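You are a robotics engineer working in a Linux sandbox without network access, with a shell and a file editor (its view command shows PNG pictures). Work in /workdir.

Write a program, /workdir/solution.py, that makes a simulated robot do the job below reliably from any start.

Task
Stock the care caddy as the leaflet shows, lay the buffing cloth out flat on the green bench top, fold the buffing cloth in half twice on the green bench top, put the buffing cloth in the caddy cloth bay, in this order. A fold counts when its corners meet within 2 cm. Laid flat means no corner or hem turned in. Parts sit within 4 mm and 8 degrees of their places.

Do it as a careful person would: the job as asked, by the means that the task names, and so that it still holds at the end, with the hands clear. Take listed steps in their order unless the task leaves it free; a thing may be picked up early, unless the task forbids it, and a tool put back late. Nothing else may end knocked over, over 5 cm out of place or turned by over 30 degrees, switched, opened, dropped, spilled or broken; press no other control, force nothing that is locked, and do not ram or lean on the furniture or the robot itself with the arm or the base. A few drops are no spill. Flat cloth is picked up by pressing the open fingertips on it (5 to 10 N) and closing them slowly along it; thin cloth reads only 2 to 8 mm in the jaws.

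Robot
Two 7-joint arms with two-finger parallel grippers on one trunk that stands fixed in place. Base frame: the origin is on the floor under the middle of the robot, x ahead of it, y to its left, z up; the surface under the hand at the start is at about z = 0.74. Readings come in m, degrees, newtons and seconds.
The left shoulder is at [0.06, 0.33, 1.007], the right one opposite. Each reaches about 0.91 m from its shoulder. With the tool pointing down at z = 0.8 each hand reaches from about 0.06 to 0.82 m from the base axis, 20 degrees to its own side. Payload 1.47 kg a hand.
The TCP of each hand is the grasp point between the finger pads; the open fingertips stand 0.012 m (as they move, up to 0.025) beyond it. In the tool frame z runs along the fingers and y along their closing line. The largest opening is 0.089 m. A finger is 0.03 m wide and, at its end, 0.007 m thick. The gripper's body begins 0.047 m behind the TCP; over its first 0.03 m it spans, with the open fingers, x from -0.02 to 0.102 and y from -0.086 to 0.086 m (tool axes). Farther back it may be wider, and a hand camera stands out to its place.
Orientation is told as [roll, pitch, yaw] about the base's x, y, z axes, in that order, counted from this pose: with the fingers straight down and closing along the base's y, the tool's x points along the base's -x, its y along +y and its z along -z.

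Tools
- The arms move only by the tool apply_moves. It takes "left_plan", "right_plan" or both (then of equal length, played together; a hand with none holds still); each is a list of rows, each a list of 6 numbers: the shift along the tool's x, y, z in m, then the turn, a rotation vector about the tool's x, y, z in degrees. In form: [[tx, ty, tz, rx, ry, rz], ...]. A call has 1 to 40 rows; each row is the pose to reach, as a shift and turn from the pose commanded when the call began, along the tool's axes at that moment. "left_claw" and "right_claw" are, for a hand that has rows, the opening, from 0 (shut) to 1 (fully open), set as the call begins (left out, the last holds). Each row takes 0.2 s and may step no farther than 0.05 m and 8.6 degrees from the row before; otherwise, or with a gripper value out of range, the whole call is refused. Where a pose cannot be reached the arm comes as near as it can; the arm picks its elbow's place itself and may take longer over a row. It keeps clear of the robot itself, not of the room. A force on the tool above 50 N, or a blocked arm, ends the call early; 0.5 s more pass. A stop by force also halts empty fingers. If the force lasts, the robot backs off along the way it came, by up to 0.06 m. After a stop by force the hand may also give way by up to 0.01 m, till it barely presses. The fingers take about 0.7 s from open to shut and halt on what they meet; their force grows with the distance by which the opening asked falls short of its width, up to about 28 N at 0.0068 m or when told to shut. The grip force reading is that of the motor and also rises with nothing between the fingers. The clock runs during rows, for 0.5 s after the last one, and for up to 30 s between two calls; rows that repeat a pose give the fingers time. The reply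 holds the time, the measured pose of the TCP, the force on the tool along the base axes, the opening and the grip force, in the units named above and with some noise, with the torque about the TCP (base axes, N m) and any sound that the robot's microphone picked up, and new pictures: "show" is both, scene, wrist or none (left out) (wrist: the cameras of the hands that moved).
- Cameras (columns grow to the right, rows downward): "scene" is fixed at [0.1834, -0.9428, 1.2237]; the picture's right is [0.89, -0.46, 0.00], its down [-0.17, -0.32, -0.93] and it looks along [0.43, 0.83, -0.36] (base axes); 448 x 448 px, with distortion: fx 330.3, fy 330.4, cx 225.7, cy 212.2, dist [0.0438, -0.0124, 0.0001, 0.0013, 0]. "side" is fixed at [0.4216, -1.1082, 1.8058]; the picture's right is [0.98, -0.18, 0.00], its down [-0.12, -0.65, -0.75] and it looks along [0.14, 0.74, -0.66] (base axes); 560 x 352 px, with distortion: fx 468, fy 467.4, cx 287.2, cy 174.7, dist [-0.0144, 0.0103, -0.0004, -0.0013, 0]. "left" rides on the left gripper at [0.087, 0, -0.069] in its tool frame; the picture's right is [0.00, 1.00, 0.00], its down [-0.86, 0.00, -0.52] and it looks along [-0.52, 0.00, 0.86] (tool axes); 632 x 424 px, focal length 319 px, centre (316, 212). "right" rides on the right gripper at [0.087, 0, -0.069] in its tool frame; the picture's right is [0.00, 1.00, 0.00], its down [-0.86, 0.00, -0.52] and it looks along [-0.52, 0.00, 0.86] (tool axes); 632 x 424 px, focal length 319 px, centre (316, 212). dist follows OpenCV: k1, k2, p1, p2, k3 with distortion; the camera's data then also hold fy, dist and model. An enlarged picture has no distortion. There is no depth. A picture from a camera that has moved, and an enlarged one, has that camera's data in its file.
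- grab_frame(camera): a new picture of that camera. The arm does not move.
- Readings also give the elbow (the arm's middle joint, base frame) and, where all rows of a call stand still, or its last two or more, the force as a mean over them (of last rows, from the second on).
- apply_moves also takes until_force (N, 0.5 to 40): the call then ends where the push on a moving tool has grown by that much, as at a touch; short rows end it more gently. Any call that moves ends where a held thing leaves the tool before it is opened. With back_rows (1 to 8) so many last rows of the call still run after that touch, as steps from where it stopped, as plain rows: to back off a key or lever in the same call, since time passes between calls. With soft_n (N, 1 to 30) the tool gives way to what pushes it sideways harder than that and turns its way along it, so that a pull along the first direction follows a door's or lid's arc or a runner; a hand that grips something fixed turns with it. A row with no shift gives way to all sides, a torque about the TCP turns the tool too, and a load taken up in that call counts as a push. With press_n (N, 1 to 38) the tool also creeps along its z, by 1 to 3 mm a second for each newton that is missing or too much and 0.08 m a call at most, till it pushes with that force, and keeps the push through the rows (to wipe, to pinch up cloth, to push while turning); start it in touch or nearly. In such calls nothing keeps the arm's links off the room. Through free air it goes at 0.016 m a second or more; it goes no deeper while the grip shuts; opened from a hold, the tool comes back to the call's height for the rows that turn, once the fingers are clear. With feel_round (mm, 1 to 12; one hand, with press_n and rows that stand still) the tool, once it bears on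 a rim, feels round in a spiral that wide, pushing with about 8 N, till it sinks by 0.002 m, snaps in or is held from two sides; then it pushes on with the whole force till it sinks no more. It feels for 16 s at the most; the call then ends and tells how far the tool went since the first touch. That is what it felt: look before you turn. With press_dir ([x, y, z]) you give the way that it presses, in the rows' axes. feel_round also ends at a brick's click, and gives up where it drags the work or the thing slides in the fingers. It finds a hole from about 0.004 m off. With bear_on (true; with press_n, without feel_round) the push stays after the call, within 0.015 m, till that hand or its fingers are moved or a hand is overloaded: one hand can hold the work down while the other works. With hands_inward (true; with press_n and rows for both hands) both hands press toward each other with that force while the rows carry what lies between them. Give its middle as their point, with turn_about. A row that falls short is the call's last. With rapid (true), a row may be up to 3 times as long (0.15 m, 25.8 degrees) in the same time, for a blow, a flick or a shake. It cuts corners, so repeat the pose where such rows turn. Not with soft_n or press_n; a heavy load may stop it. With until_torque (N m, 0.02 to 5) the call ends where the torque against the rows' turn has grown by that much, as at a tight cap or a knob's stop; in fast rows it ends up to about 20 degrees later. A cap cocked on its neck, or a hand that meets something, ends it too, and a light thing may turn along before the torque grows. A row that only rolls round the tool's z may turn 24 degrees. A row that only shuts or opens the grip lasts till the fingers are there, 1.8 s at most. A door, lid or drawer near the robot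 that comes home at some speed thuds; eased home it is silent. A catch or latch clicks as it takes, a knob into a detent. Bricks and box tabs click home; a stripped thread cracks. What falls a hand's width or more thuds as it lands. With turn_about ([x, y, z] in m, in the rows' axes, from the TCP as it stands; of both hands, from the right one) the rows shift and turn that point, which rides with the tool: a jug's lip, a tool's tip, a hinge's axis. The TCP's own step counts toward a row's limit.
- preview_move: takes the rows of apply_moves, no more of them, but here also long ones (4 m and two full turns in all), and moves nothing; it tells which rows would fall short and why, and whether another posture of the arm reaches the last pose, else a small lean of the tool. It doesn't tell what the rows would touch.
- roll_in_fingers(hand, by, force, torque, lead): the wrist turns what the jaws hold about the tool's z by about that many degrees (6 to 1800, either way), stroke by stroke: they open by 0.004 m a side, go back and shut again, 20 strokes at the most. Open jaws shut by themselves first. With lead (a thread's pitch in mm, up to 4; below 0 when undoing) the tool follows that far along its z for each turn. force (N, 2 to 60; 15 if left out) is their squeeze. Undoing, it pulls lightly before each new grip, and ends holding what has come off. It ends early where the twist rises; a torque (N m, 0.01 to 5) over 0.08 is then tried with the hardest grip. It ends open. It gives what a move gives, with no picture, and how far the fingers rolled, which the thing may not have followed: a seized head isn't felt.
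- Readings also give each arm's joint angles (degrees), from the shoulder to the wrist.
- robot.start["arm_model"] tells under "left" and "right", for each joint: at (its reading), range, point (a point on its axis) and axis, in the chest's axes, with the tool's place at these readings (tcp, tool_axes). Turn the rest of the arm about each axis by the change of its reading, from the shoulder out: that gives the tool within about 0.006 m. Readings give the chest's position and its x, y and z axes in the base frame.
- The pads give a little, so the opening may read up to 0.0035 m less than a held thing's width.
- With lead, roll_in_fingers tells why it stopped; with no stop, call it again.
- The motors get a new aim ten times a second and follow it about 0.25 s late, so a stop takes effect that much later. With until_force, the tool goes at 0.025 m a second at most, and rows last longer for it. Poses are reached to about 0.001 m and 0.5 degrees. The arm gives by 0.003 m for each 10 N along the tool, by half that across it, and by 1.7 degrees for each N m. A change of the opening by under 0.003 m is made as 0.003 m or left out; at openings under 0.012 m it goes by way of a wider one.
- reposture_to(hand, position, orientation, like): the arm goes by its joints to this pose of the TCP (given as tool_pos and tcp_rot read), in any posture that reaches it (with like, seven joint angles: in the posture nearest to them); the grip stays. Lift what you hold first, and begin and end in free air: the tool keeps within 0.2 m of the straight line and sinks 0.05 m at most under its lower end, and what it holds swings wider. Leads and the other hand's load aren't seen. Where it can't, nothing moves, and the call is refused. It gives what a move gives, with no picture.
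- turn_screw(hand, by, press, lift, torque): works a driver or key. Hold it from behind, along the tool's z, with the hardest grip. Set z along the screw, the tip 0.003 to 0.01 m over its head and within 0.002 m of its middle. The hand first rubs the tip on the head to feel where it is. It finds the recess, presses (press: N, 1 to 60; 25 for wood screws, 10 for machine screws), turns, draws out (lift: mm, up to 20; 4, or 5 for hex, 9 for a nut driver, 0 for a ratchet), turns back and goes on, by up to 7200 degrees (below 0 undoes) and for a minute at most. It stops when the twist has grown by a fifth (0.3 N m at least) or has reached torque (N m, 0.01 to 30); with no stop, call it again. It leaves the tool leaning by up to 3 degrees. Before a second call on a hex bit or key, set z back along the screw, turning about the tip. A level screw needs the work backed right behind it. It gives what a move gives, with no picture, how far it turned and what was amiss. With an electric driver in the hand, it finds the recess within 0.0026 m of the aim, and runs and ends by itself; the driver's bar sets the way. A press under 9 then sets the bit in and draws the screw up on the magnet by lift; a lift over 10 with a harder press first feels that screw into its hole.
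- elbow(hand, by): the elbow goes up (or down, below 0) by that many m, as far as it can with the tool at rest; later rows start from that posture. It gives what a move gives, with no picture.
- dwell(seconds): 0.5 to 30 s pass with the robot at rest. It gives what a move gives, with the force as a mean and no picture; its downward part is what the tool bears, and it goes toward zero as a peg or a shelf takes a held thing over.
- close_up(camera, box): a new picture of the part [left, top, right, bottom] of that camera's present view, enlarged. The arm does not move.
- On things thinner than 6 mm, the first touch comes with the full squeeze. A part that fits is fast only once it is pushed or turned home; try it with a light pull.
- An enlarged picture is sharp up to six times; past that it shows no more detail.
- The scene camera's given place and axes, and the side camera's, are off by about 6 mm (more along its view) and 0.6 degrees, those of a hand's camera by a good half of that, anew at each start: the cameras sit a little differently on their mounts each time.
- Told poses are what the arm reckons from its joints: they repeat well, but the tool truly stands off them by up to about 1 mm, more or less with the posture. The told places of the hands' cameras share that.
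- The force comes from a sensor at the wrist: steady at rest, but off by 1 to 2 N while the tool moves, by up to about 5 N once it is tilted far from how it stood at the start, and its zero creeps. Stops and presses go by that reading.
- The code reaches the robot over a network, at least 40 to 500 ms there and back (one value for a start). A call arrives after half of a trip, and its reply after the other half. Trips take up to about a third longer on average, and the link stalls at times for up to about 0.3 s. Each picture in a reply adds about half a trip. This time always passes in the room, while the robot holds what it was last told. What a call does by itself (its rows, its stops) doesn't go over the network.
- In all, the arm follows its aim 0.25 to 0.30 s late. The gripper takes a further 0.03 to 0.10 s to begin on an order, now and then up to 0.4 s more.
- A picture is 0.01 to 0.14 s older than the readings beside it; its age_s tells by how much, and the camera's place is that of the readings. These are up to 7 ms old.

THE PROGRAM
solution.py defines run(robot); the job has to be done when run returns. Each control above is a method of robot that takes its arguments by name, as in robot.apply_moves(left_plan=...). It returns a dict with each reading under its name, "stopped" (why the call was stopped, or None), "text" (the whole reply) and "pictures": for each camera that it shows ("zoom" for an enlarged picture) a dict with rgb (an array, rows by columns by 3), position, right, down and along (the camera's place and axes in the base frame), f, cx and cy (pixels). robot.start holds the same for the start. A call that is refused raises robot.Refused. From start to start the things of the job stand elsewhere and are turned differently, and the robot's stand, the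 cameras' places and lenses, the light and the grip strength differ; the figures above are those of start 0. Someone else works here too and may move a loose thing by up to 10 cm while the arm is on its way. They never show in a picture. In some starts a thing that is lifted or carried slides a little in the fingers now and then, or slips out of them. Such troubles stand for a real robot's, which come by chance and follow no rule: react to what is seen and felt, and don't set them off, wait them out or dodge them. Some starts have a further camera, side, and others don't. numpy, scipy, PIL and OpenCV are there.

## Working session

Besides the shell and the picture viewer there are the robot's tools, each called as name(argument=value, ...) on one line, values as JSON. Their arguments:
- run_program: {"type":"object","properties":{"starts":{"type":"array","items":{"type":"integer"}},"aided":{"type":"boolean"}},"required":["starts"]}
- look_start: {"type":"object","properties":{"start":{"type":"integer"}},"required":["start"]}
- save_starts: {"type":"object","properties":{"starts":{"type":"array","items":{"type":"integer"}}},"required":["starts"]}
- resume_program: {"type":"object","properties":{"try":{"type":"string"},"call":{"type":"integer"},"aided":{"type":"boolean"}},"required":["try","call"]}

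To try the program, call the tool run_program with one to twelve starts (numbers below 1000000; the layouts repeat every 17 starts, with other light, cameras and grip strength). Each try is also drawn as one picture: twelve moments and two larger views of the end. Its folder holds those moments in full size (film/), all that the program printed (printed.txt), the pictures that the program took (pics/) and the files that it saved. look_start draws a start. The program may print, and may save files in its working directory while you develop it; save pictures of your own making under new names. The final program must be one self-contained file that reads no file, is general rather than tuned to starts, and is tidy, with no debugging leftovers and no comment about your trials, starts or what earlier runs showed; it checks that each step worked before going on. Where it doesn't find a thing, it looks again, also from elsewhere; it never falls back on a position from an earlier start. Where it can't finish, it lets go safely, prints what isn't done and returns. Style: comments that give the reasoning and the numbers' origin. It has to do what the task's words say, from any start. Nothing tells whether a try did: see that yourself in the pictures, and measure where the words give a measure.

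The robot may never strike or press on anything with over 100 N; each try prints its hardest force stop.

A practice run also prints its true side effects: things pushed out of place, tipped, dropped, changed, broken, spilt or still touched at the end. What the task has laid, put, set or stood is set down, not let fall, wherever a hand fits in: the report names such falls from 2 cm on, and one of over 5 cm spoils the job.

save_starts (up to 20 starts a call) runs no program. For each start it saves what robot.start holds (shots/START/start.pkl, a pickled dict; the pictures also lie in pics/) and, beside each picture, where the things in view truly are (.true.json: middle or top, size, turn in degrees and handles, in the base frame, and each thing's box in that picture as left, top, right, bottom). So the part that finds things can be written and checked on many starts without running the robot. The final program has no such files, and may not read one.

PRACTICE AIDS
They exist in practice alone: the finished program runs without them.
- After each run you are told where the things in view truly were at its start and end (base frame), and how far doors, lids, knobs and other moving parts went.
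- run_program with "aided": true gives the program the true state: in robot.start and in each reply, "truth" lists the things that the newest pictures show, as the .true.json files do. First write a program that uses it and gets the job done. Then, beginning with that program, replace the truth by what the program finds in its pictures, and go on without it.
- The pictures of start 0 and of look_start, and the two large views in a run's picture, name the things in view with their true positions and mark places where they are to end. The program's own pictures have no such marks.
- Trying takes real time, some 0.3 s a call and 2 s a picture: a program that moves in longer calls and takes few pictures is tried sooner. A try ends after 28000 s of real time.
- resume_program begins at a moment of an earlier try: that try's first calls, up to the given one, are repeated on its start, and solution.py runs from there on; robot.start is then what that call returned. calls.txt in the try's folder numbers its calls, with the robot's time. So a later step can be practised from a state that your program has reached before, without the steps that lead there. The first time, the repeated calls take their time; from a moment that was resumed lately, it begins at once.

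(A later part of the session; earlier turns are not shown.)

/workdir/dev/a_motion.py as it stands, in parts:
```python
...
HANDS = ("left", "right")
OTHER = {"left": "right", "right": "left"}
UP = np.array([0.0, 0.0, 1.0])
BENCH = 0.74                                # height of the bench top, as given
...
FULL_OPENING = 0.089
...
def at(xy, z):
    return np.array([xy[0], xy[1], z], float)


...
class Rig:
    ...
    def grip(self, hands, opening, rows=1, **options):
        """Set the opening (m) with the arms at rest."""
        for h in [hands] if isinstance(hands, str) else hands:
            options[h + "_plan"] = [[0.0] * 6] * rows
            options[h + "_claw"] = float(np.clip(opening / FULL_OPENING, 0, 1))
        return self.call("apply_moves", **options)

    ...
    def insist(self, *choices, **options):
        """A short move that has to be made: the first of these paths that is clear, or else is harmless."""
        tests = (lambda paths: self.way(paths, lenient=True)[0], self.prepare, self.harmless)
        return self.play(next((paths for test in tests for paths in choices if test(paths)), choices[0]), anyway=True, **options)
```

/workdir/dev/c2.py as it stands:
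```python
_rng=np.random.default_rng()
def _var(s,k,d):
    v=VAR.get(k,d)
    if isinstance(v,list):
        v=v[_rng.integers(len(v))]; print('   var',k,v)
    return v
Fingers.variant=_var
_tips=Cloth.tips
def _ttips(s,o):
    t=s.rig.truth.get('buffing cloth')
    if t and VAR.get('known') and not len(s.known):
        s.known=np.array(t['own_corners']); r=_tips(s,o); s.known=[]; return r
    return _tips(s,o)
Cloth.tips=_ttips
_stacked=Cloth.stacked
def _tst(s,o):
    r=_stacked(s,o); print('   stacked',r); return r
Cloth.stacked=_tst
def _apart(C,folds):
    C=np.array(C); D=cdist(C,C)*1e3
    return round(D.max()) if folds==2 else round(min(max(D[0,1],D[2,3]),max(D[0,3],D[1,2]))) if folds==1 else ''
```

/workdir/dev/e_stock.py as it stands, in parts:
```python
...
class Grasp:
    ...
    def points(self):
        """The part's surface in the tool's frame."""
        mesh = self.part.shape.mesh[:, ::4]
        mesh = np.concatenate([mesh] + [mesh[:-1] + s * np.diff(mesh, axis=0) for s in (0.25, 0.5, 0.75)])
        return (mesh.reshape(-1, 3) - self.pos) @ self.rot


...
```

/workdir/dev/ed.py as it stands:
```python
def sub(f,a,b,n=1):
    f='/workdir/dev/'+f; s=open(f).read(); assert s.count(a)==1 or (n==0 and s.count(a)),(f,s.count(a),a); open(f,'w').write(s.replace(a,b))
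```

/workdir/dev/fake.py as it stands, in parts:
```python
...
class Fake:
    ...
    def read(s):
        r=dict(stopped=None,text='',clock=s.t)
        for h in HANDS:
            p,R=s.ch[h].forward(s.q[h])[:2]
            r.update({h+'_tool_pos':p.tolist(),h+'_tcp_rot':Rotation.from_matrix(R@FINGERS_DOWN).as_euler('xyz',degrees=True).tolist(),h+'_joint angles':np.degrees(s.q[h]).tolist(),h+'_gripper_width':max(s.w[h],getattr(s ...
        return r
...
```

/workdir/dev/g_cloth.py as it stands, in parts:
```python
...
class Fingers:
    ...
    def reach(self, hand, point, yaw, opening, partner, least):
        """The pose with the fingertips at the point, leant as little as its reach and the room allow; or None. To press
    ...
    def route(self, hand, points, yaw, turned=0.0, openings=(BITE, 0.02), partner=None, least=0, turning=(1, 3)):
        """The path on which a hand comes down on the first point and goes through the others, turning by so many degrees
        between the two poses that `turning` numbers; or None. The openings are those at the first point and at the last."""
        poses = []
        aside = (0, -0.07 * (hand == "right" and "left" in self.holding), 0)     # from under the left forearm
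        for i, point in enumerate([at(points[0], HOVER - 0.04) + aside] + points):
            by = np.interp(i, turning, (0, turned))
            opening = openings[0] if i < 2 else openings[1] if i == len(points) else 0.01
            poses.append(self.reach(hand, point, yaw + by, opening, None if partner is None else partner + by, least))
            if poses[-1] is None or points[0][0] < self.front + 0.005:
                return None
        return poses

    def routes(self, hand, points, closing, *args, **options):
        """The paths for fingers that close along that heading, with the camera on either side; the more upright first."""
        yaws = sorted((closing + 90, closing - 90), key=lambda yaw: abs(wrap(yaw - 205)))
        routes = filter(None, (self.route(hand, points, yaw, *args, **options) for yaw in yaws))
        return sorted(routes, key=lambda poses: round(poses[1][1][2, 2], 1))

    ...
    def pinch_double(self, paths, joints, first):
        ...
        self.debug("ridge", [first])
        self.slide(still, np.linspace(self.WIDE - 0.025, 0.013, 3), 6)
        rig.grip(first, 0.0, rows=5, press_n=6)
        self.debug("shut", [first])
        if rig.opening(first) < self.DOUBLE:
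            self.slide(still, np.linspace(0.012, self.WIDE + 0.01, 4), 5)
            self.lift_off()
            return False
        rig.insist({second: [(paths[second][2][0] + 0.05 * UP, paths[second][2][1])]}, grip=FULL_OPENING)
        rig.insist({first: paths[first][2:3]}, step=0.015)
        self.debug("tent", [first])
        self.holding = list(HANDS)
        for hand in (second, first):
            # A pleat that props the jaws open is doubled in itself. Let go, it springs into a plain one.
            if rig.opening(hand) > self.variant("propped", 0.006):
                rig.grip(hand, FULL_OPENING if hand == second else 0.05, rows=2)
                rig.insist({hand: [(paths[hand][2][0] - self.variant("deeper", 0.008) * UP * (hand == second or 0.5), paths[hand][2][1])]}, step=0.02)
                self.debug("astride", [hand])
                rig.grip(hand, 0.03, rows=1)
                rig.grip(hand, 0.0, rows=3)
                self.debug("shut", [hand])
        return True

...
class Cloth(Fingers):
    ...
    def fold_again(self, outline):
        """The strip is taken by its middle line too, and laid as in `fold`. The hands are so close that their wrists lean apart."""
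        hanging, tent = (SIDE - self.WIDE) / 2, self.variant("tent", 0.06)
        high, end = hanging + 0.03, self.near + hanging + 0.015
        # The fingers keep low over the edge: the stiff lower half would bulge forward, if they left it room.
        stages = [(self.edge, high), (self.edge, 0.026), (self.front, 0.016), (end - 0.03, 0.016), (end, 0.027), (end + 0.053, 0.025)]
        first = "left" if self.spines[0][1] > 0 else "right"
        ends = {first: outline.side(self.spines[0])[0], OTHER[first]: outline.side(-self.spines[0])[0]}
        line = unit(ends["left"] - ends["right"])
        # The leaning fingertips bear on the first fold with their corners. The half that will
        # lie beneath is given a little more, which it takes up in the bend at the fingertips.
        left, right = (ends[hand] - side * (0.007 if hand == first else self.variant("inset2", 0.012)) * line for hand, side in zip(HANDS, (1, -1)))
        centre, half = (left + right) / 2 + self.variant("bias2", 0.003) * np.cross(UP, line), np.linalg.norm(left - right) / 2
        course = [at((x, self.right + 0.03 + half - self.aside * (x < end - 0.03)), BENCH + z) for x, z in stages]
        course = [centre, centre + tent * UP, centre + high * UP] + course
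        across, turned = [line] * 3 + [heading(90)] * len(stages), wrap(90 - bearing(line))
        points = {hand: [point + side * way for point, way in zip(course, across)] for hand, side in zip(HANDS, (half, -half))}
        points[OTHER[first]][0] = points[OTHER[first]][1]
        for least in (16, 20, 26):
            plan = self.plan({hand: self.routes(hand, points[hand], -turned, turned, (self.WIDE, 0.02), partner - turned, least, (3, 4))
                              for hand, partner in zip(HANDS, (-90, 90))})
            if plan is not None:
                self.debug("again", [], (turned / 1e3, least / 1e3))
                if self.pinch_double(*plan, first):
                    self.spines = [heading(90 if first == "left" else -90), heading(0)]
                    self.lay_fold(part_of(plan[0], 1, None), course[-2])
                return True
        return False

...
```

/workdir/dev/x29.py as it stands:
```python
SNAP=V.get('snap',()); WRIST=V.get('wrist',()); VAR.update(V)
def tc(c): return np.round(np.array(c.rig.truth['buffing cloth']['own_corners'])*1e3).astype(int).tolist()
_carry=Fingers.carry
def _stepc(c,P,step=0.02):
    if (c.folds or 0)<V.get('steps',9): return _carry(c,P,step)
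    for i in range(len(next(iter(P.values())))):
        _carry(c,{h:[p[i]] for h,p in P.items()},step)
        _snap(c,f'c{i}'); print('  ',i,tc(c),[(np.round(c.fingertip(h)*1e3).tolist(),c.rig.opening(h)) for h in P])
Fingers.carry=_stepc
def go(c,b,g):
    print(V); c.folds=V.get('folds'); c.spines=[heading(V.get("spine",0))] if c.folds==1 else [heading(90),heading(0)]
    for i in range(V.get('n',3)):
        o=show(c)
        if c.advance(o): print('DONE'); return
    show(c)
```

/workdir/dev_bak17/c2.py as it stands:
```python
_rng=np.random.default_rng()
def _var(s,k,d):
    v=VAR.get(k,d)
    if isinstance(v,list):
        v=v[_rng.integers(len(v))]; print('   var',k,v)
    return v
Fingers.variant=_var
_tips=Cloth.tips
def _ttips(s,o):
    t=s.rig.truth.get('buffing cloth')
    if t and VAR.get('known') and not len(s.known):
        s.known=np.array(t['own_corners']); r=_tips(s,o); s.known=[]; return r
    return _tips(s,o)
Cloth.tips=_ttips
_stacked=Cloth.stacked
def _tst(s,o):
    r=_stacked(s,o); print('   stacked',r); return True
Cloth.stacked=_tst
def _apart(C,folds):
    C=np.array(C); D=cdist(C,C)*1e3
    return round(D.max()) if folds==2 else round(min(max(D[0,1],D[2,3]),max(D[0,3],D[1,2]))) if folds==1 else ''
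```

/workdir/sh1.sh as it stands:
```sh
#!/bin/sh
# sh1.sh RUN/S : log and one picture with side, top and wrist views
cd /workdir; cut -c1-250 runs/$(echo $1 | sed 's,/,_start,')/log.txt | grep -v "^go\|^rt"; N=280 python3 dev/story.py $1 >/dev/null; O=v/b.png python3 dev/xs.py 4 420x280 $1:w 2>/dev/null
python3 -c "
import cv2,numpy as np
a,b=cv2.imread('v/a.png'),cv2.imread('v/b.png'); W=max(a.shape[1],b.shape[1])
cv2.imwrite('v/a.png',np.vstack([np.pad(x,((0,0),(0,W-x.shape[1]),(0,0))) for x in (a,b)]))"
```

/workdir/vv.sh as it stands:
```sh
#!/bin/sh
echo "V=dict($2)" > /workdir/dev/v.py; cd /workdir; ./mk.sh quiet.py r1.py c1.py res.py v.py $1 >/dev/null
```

```bash
cd /workdir; ./sh1.sh 119/75
```

```text
{'truth': 30, 'steps': 2, 'n': 1, 'folds': 1, 'spine': 90, 'face': 90, 'snap': ('tent', 'astride', 'shut'), 'wrist': ('astride',)}
#4 t=456 LOOK folds=1 open=0.51 whole=True bay=0 neat=1 sides [149, 298, 149, 295] stray 6 mid [459, 261] truth [[603, 185, 746], [607, 187, 741], [313, 196, 741], [310, 195, 749]] 0.49 0.752 apart 9
#4 t=456 again [1, 16]
#12 t=472 ridge l[461, 318, 745] yaw269 ln16 sw-23 F[0.7, -0.3, 14.3] w36.5
#15 t=477 shut l[458, 318, 746] yaw269 ln16 sw-23 F[0.6, 0.1, 7.2] w4.6
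#19 t=480 tent l[456, 317, 800] yaw269 ln16 sw-17 F[-0.3, 0.0, -0.3] w4.6
#22 t=483 astride r[454, 209, 796] yaw89 ln16 sw-0 F[0.2, 0.0, -0.2] w88.9
    tc [[578, 229, 746], [581, 232, 741], [342, 225, 741], [339, 225, 749]]
#26 t=486 shut r[454, 209, 796] yaw89 ln16 sw-0 F[0.3, 0.0, -0.1] w0.0
   0 [[487, 239, 741], [488, 244, 741], [430, 265, 741], [423, 264, 741]] [([458.0, 318.0, 891.0], 0.0046), ([455.0, 209.0, 890.0], 0.0)]
   1 [[287, 229, 741], [268, 234, 733], [245, 221, 734], [241, 210, 741]] [([224.0, 264.0, 894.0], 0.0046), ([225.0, 155.0, 895.0], 0.0)]
   2 [[277, 223, 616], [251, 221, 610], [231, 216, 613], [230, 204, 621]] [([224.0, 263.0, 775.0], 0.0046), ([223.0, 155.0, 775.0], 0.0)]
   3 [[284, 190, 609], [265, 194, 604], [258, 197, 608], [252, 187, 616]] [([279.0, 263.0, 763.0], 0.0046), ([280.0, 155.0, 764.0], 0.0)]
   4 [[266, 180, 741], [263, 188, 741], [265, 188, 744], [269, 181, 747]] [([412.0, 264.0, 759.0], 0.0042), ([412.0, 154.0, 760.0], 0.0)]
   0 [[299, 182, 741], [296, 191, 741], [298, 191, 744], [301, 184, 747]] [([443.0, 263.0, 771.0], 0.0042), ([443.0, 154.0, 771.0], 0.0)]
#40 t=499 laid l[443, 263, 771] yaw270 ln16 sw-38 F[-0.1, 0.0, 0.0] w4.2 r[443, 154, 771] yaw90 ln16 sw2 F[0.2, -0.4, -0.3] w0.0
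#50 t=516 LOOK folds=2 open=0.25 whole=True bay=0 neat=1 sides [151, 153, 144, 145] stray 6 mid [394, 227] truth [[299, 182, 741], [297, 191, 741], [299, 191, 744], [303, 183, 748]] 0.27 0.756 apart 12
```

View /workdir/v/a.png

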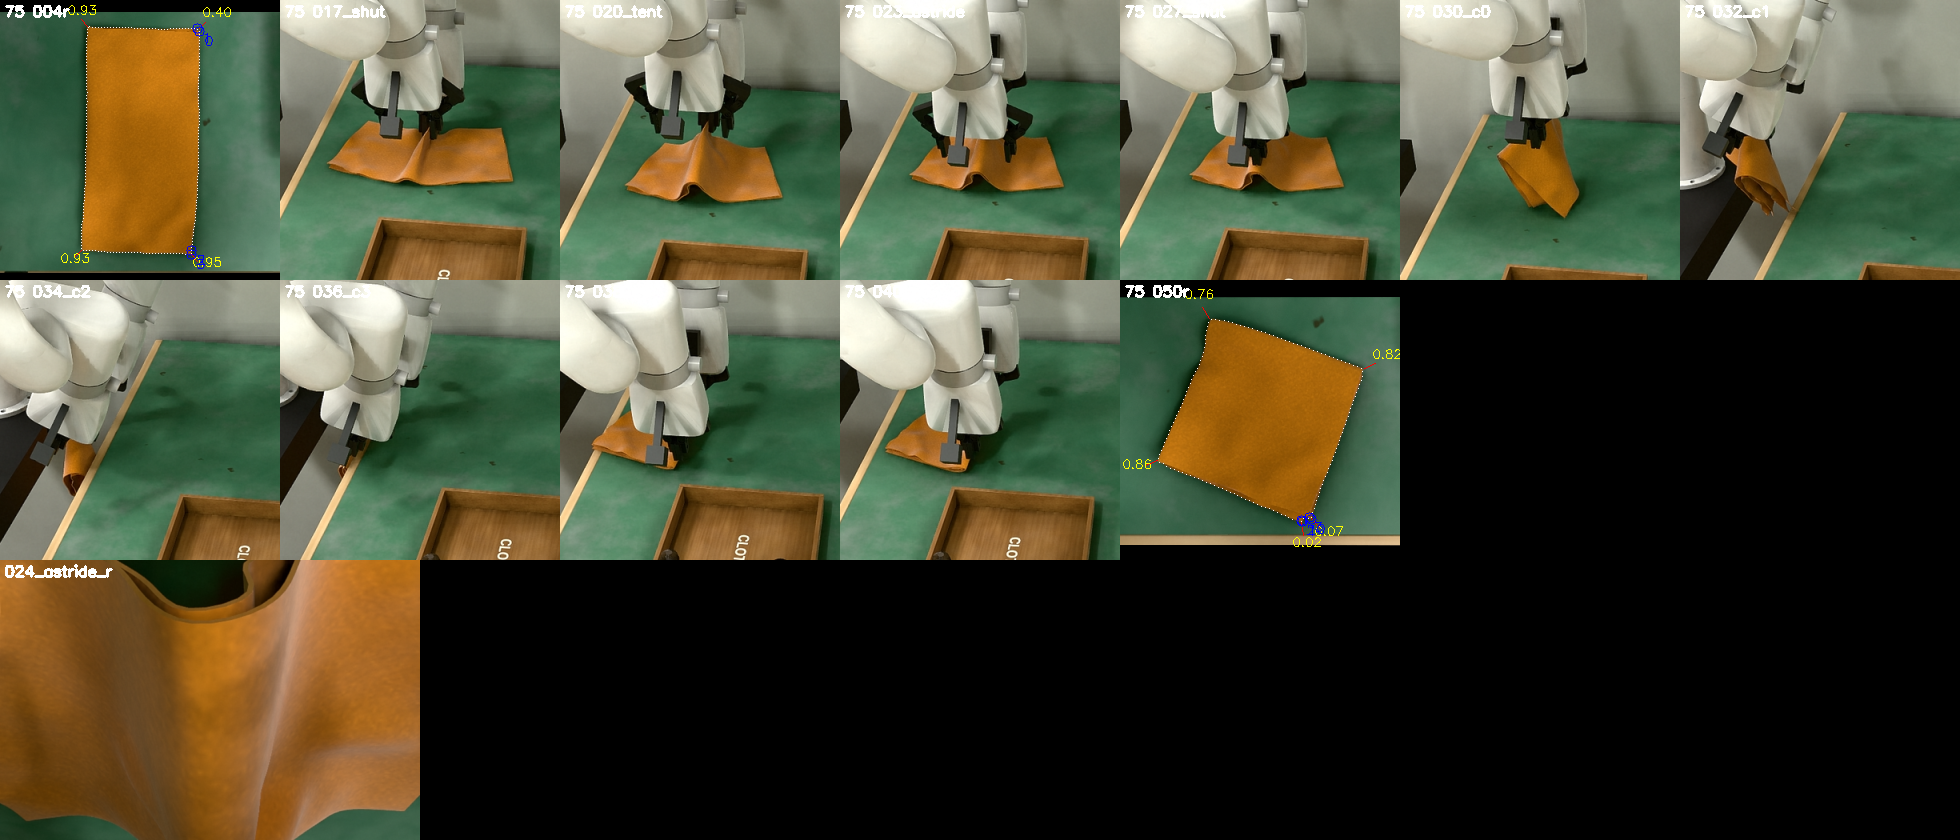

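```bash
cd /workdir/dev && cat > /tmp/e3.py <<'EOF'
exec(open('/workdir/dev/ed.py').read())
sub('g_cloth.py',"""            poses.append(self.reach(hand, point, yaw + by, opening, None if partner is None else partner + by, least))
""","""            lean = np.broadcast_to(least, len(points) + 1)[i]
            poses.append(self.reach(hand, point, yaw + by, opening, None if partner is None else partner + by, lean))
""")
sub('g_cloth.py',"""        points[OTHER[first]][0] = points[OTHER[first]][1]
        for least in (16, 20, 26):
            plan = self.plan({hand: self.routes(hand, points[hand], -turned, turned, (self.WIDE, 0.02), partner - turned, least, (3, 4))
                              for hand, partner in zip(HANDS, (-90, 90))})
""","""        # The ridge slopes down to the open side, so the hand there stays low, and leans with it.
        points[OTHER[first]][:2] = [at(points[OTHER[first]][0], BENCH + self.variant("low", 0.008))] * 2
        slope = {first: 0, OTHER[first]: self.variant("slope", 10) * (np.arange(len(course) + 1) < 3)}
        for least in (16, 20, 26):
            plan = self.plan({hand: self.routes(hand, points[hand], -turned, turned, (self.WIDE, 0.02), partner - turned, least + slope[hand], (3, 4))
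                              for hand, partner in zip(HANDS, (-90, 90))})
""")
sub('g_cloth.py',"""        rig.insist({second: [(paths[second][2][0] + 0.05 * UP, paths[second][2][1])]}, grip=FULL_OPENING)
        rig.insist({first: paths[first][2:3]}, step=0.015)
""","""        rig.grip(second, FULL_OPENING)
        rig.insist({first: paths[first][2:3]}, step=0.015)
""")
sub('g_cloth.py',"""                rig.grip(hand, FULL_OPENING if hand == second else 0.05, rows=2)
                rig.insist({hand: [(paths[hand][2][0] - self.variant("deeper", 0.008) * UP * (hand == second or 0.5), paths[hand][2][1])]}, step=0.02)
""","""                if hand == first:
                    rig.grip(hand, 0.05, rows=2)
                rig.insist({hand: [(paths[hand][2][0] - self.variant("deeper", 0.005) * UP * (hand == first), paths[hand][2][1])]}, step=0.02)
""")
EOF
python3 /tmp/e3.py; cd /workdir && ./vv.sh "x29.py c2.py" "truth=30,steps=2,n=1,folds=1,spine=90,face=90,snap=('tent','astride','shut'),wrist=('astride','shut')"
```

```text
(no output)
```

resume_program(try="107_start75", call=257, aided=true)

```text
start 75: the program ran to its end; ended at 522 s after 52 calls; force stops 0; side effects: none; picture: runs/120_start75/film.png
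truly, at the start (base frame, m): guitar polish bottle middle [0.365, -0.163, 0.796], turned -120.0 degrees; lemon oil bottle middle [0.333, -0.273, 0.789], turned 77.0 degrees; fret paste tin middle [0.32, 0.146, 0.753], turned -50.0 degrees; string cleaner stick middle [0.285, -0.28, 0.78], turned -107.0 degrees; fret eraser middle [0.343, -0.029, 0.754], turned 161.0 degrees; dusting brush middle [0.342, 0.026, 0.79], turned -79.0 degrees; buffing cloth middle [0.458, 0.246, 0.763], its own corners [[0.409, 0.25, 0.741], [0.428, 0.142, 0.741], [0.392, 0.236, 0.796], [0.547, 0.356, 0.741]], 23% lying open; green bench top top [0.678, 0.135, 0.74], turned 90.0 degrees; caddy cloth bay top [0.532, -0.036, 0.746], turned 90.0 degrees; care caddy middle [0.532, -0.102, 0.757], turned -90.0 degrees; care kit leaflet middle [0.841, -0.05, 0.873], turned -89.0 degrees
truly, at the end (base frame, m): guitar polish bottle middle [0.598, -0.23, 0.804], turned -121.0 degrees; lemon oil bottle middle [0.598, -0.162, 0.797], turned 136.0 degrees; fret paste tin middle [0.531, -0.231, 0.775], turned 43.0 degrees; string cleaner stick middle [0.536, -0.161, 0.788], turned 173.0 degrees; fret eraser middle [0.467, -0.229, 0.774], turned 90.0 degrees; dusting brush middle [0.473, -0.16, 0.798], turned -80.0 degrees; buffing cloth middle [0.405, 0.21, 0.744], its own corners [[0.346, 0.138, 0.741], [0.333, 0.144, 0.741], [0.333, 0.144, 0.743], [0.337, 0.142, 0.747]], 26% lying open; green bench top top [0.678, 0.135, 0.74], turned 90.0 degrees; caddy cloth bay top [0.532, -0.036, 0.746], turned 90.0 degrees
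```

```bash
cd /workdir; ./sh1.sh 120/75
```

```text
{'truth': 30, 'steps': 2, 'n': 1, 'folds': 1, 'spine': 90, 'face': 90, 'snap': ('tent', 'astride', 'shut'), 'wrist': ('astride', 'shut')}
#4 t=456 LOOK folds=1 open=0.51 whole=True bay=0 neat=1 sides [149, 298, 149, 295] stray 6 mid [459, 261] truth [[603, 185, 746], [607, 187, 741], [313, 196, 741], [310, 195, 749]] 0.49 0.752 apart 9
#4 t=456 again [1, 16]
#12 t=472 ridge l[461, 317, 744] yaw269 ln16 sw-23 F[-0.8, 0.2, 15.6] w36.9
#15 t=478 shut l[459, 318, 745] yaw269 ln16 sw-23 F[-0.2, -0.2, 6.6] w3.4
    tc [[598, 212, 746], [602, 214, 741], [316, 227, 741], [313, 227, 749]]
#20 t=482 tent l[456, 318, 801] yaw269 ln16 sw-15 F[0.1, -0.1, 0.2] w3.4
#22 t=483 astride r[455, 209, 754] yaw89 ln26 sw-5 F[0.2, -0.4, -0.3] w88.9
    tc [[581, 232, 746], [585, 234, 741], [328, 240, 741], [325, 241, 749]]
#26 t=491 shut r[455, 209, 754] yaw89 ln26 sw-5 F[0.3, -0.3, -0.2] w4.2
    tc [[568, 225, 746], [573, 227, 741], [342, 232, 741], [344, 229, 748]]
   0 [[475, 199, 781], [458, 199, 771], [445, 201, 773], [427, 191, 795]] [([457.0, 318.0, 890.0], 0.0034), ([456.0, 209.0, 890.0], 0.0042)]
   1 [[254, 143, 786], [241, 145, 775], [232, 145, 780], [220, 138, 794]] [([224.0, 264.0, 895.0], 0.0034), ([225.0, 154.0, 895.0], 0.0042)]
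   2 [[239, 144, 663], [224, 143, 654], [215, 144, 659], [206, 138, 675]] [([224.0, 263.0, 775.0], 0.0034), ([224.0, 155.0, 774.0], 0.0042)]
   3 [[283, 136, 659], [267, 142, 646], [265, 146, 649], [254, 138, 665]] [([279.0, 263.0, 763.0], 0.0034), ([278.0, 154.0, 763.0], 0.0042)]
   4 [[314, 138, 741], [301, 144, 741], [301, 144, 743], [305, 142, 747]] [([412.0, 264.0, 761.0], 0.0034), ([412.0, 155.0, 761.0], 0.0042)]
   0 [[349, 138, 741], [336, 143, 741], [336, 143, 743], [340, 141, 747]] [([443.0, 263.0, 771.0], 0.0034), ([443.0, 155.0, 771.0], 0.0042)]
#42 t=505 laid l[443, 263, 771] yaw270 ln16 sw-38 F[-0.1, -0.1, 0.0] w3.4 r[443, 155, 771] yaw90 ln16 sw7 F[0.2, -0.4, -0.3] w4.2
#52 t=522 LOOK folds=2 open=0.25 whole=True bay=0 neat=1 sides [148, 150, 149, 143] stray 5 mid [405, 212] truth [[346, 138, 741], [333, 144, 741], [333, 144, 743], [337, 142, 747]] 0.26 0.758 apart 14
```

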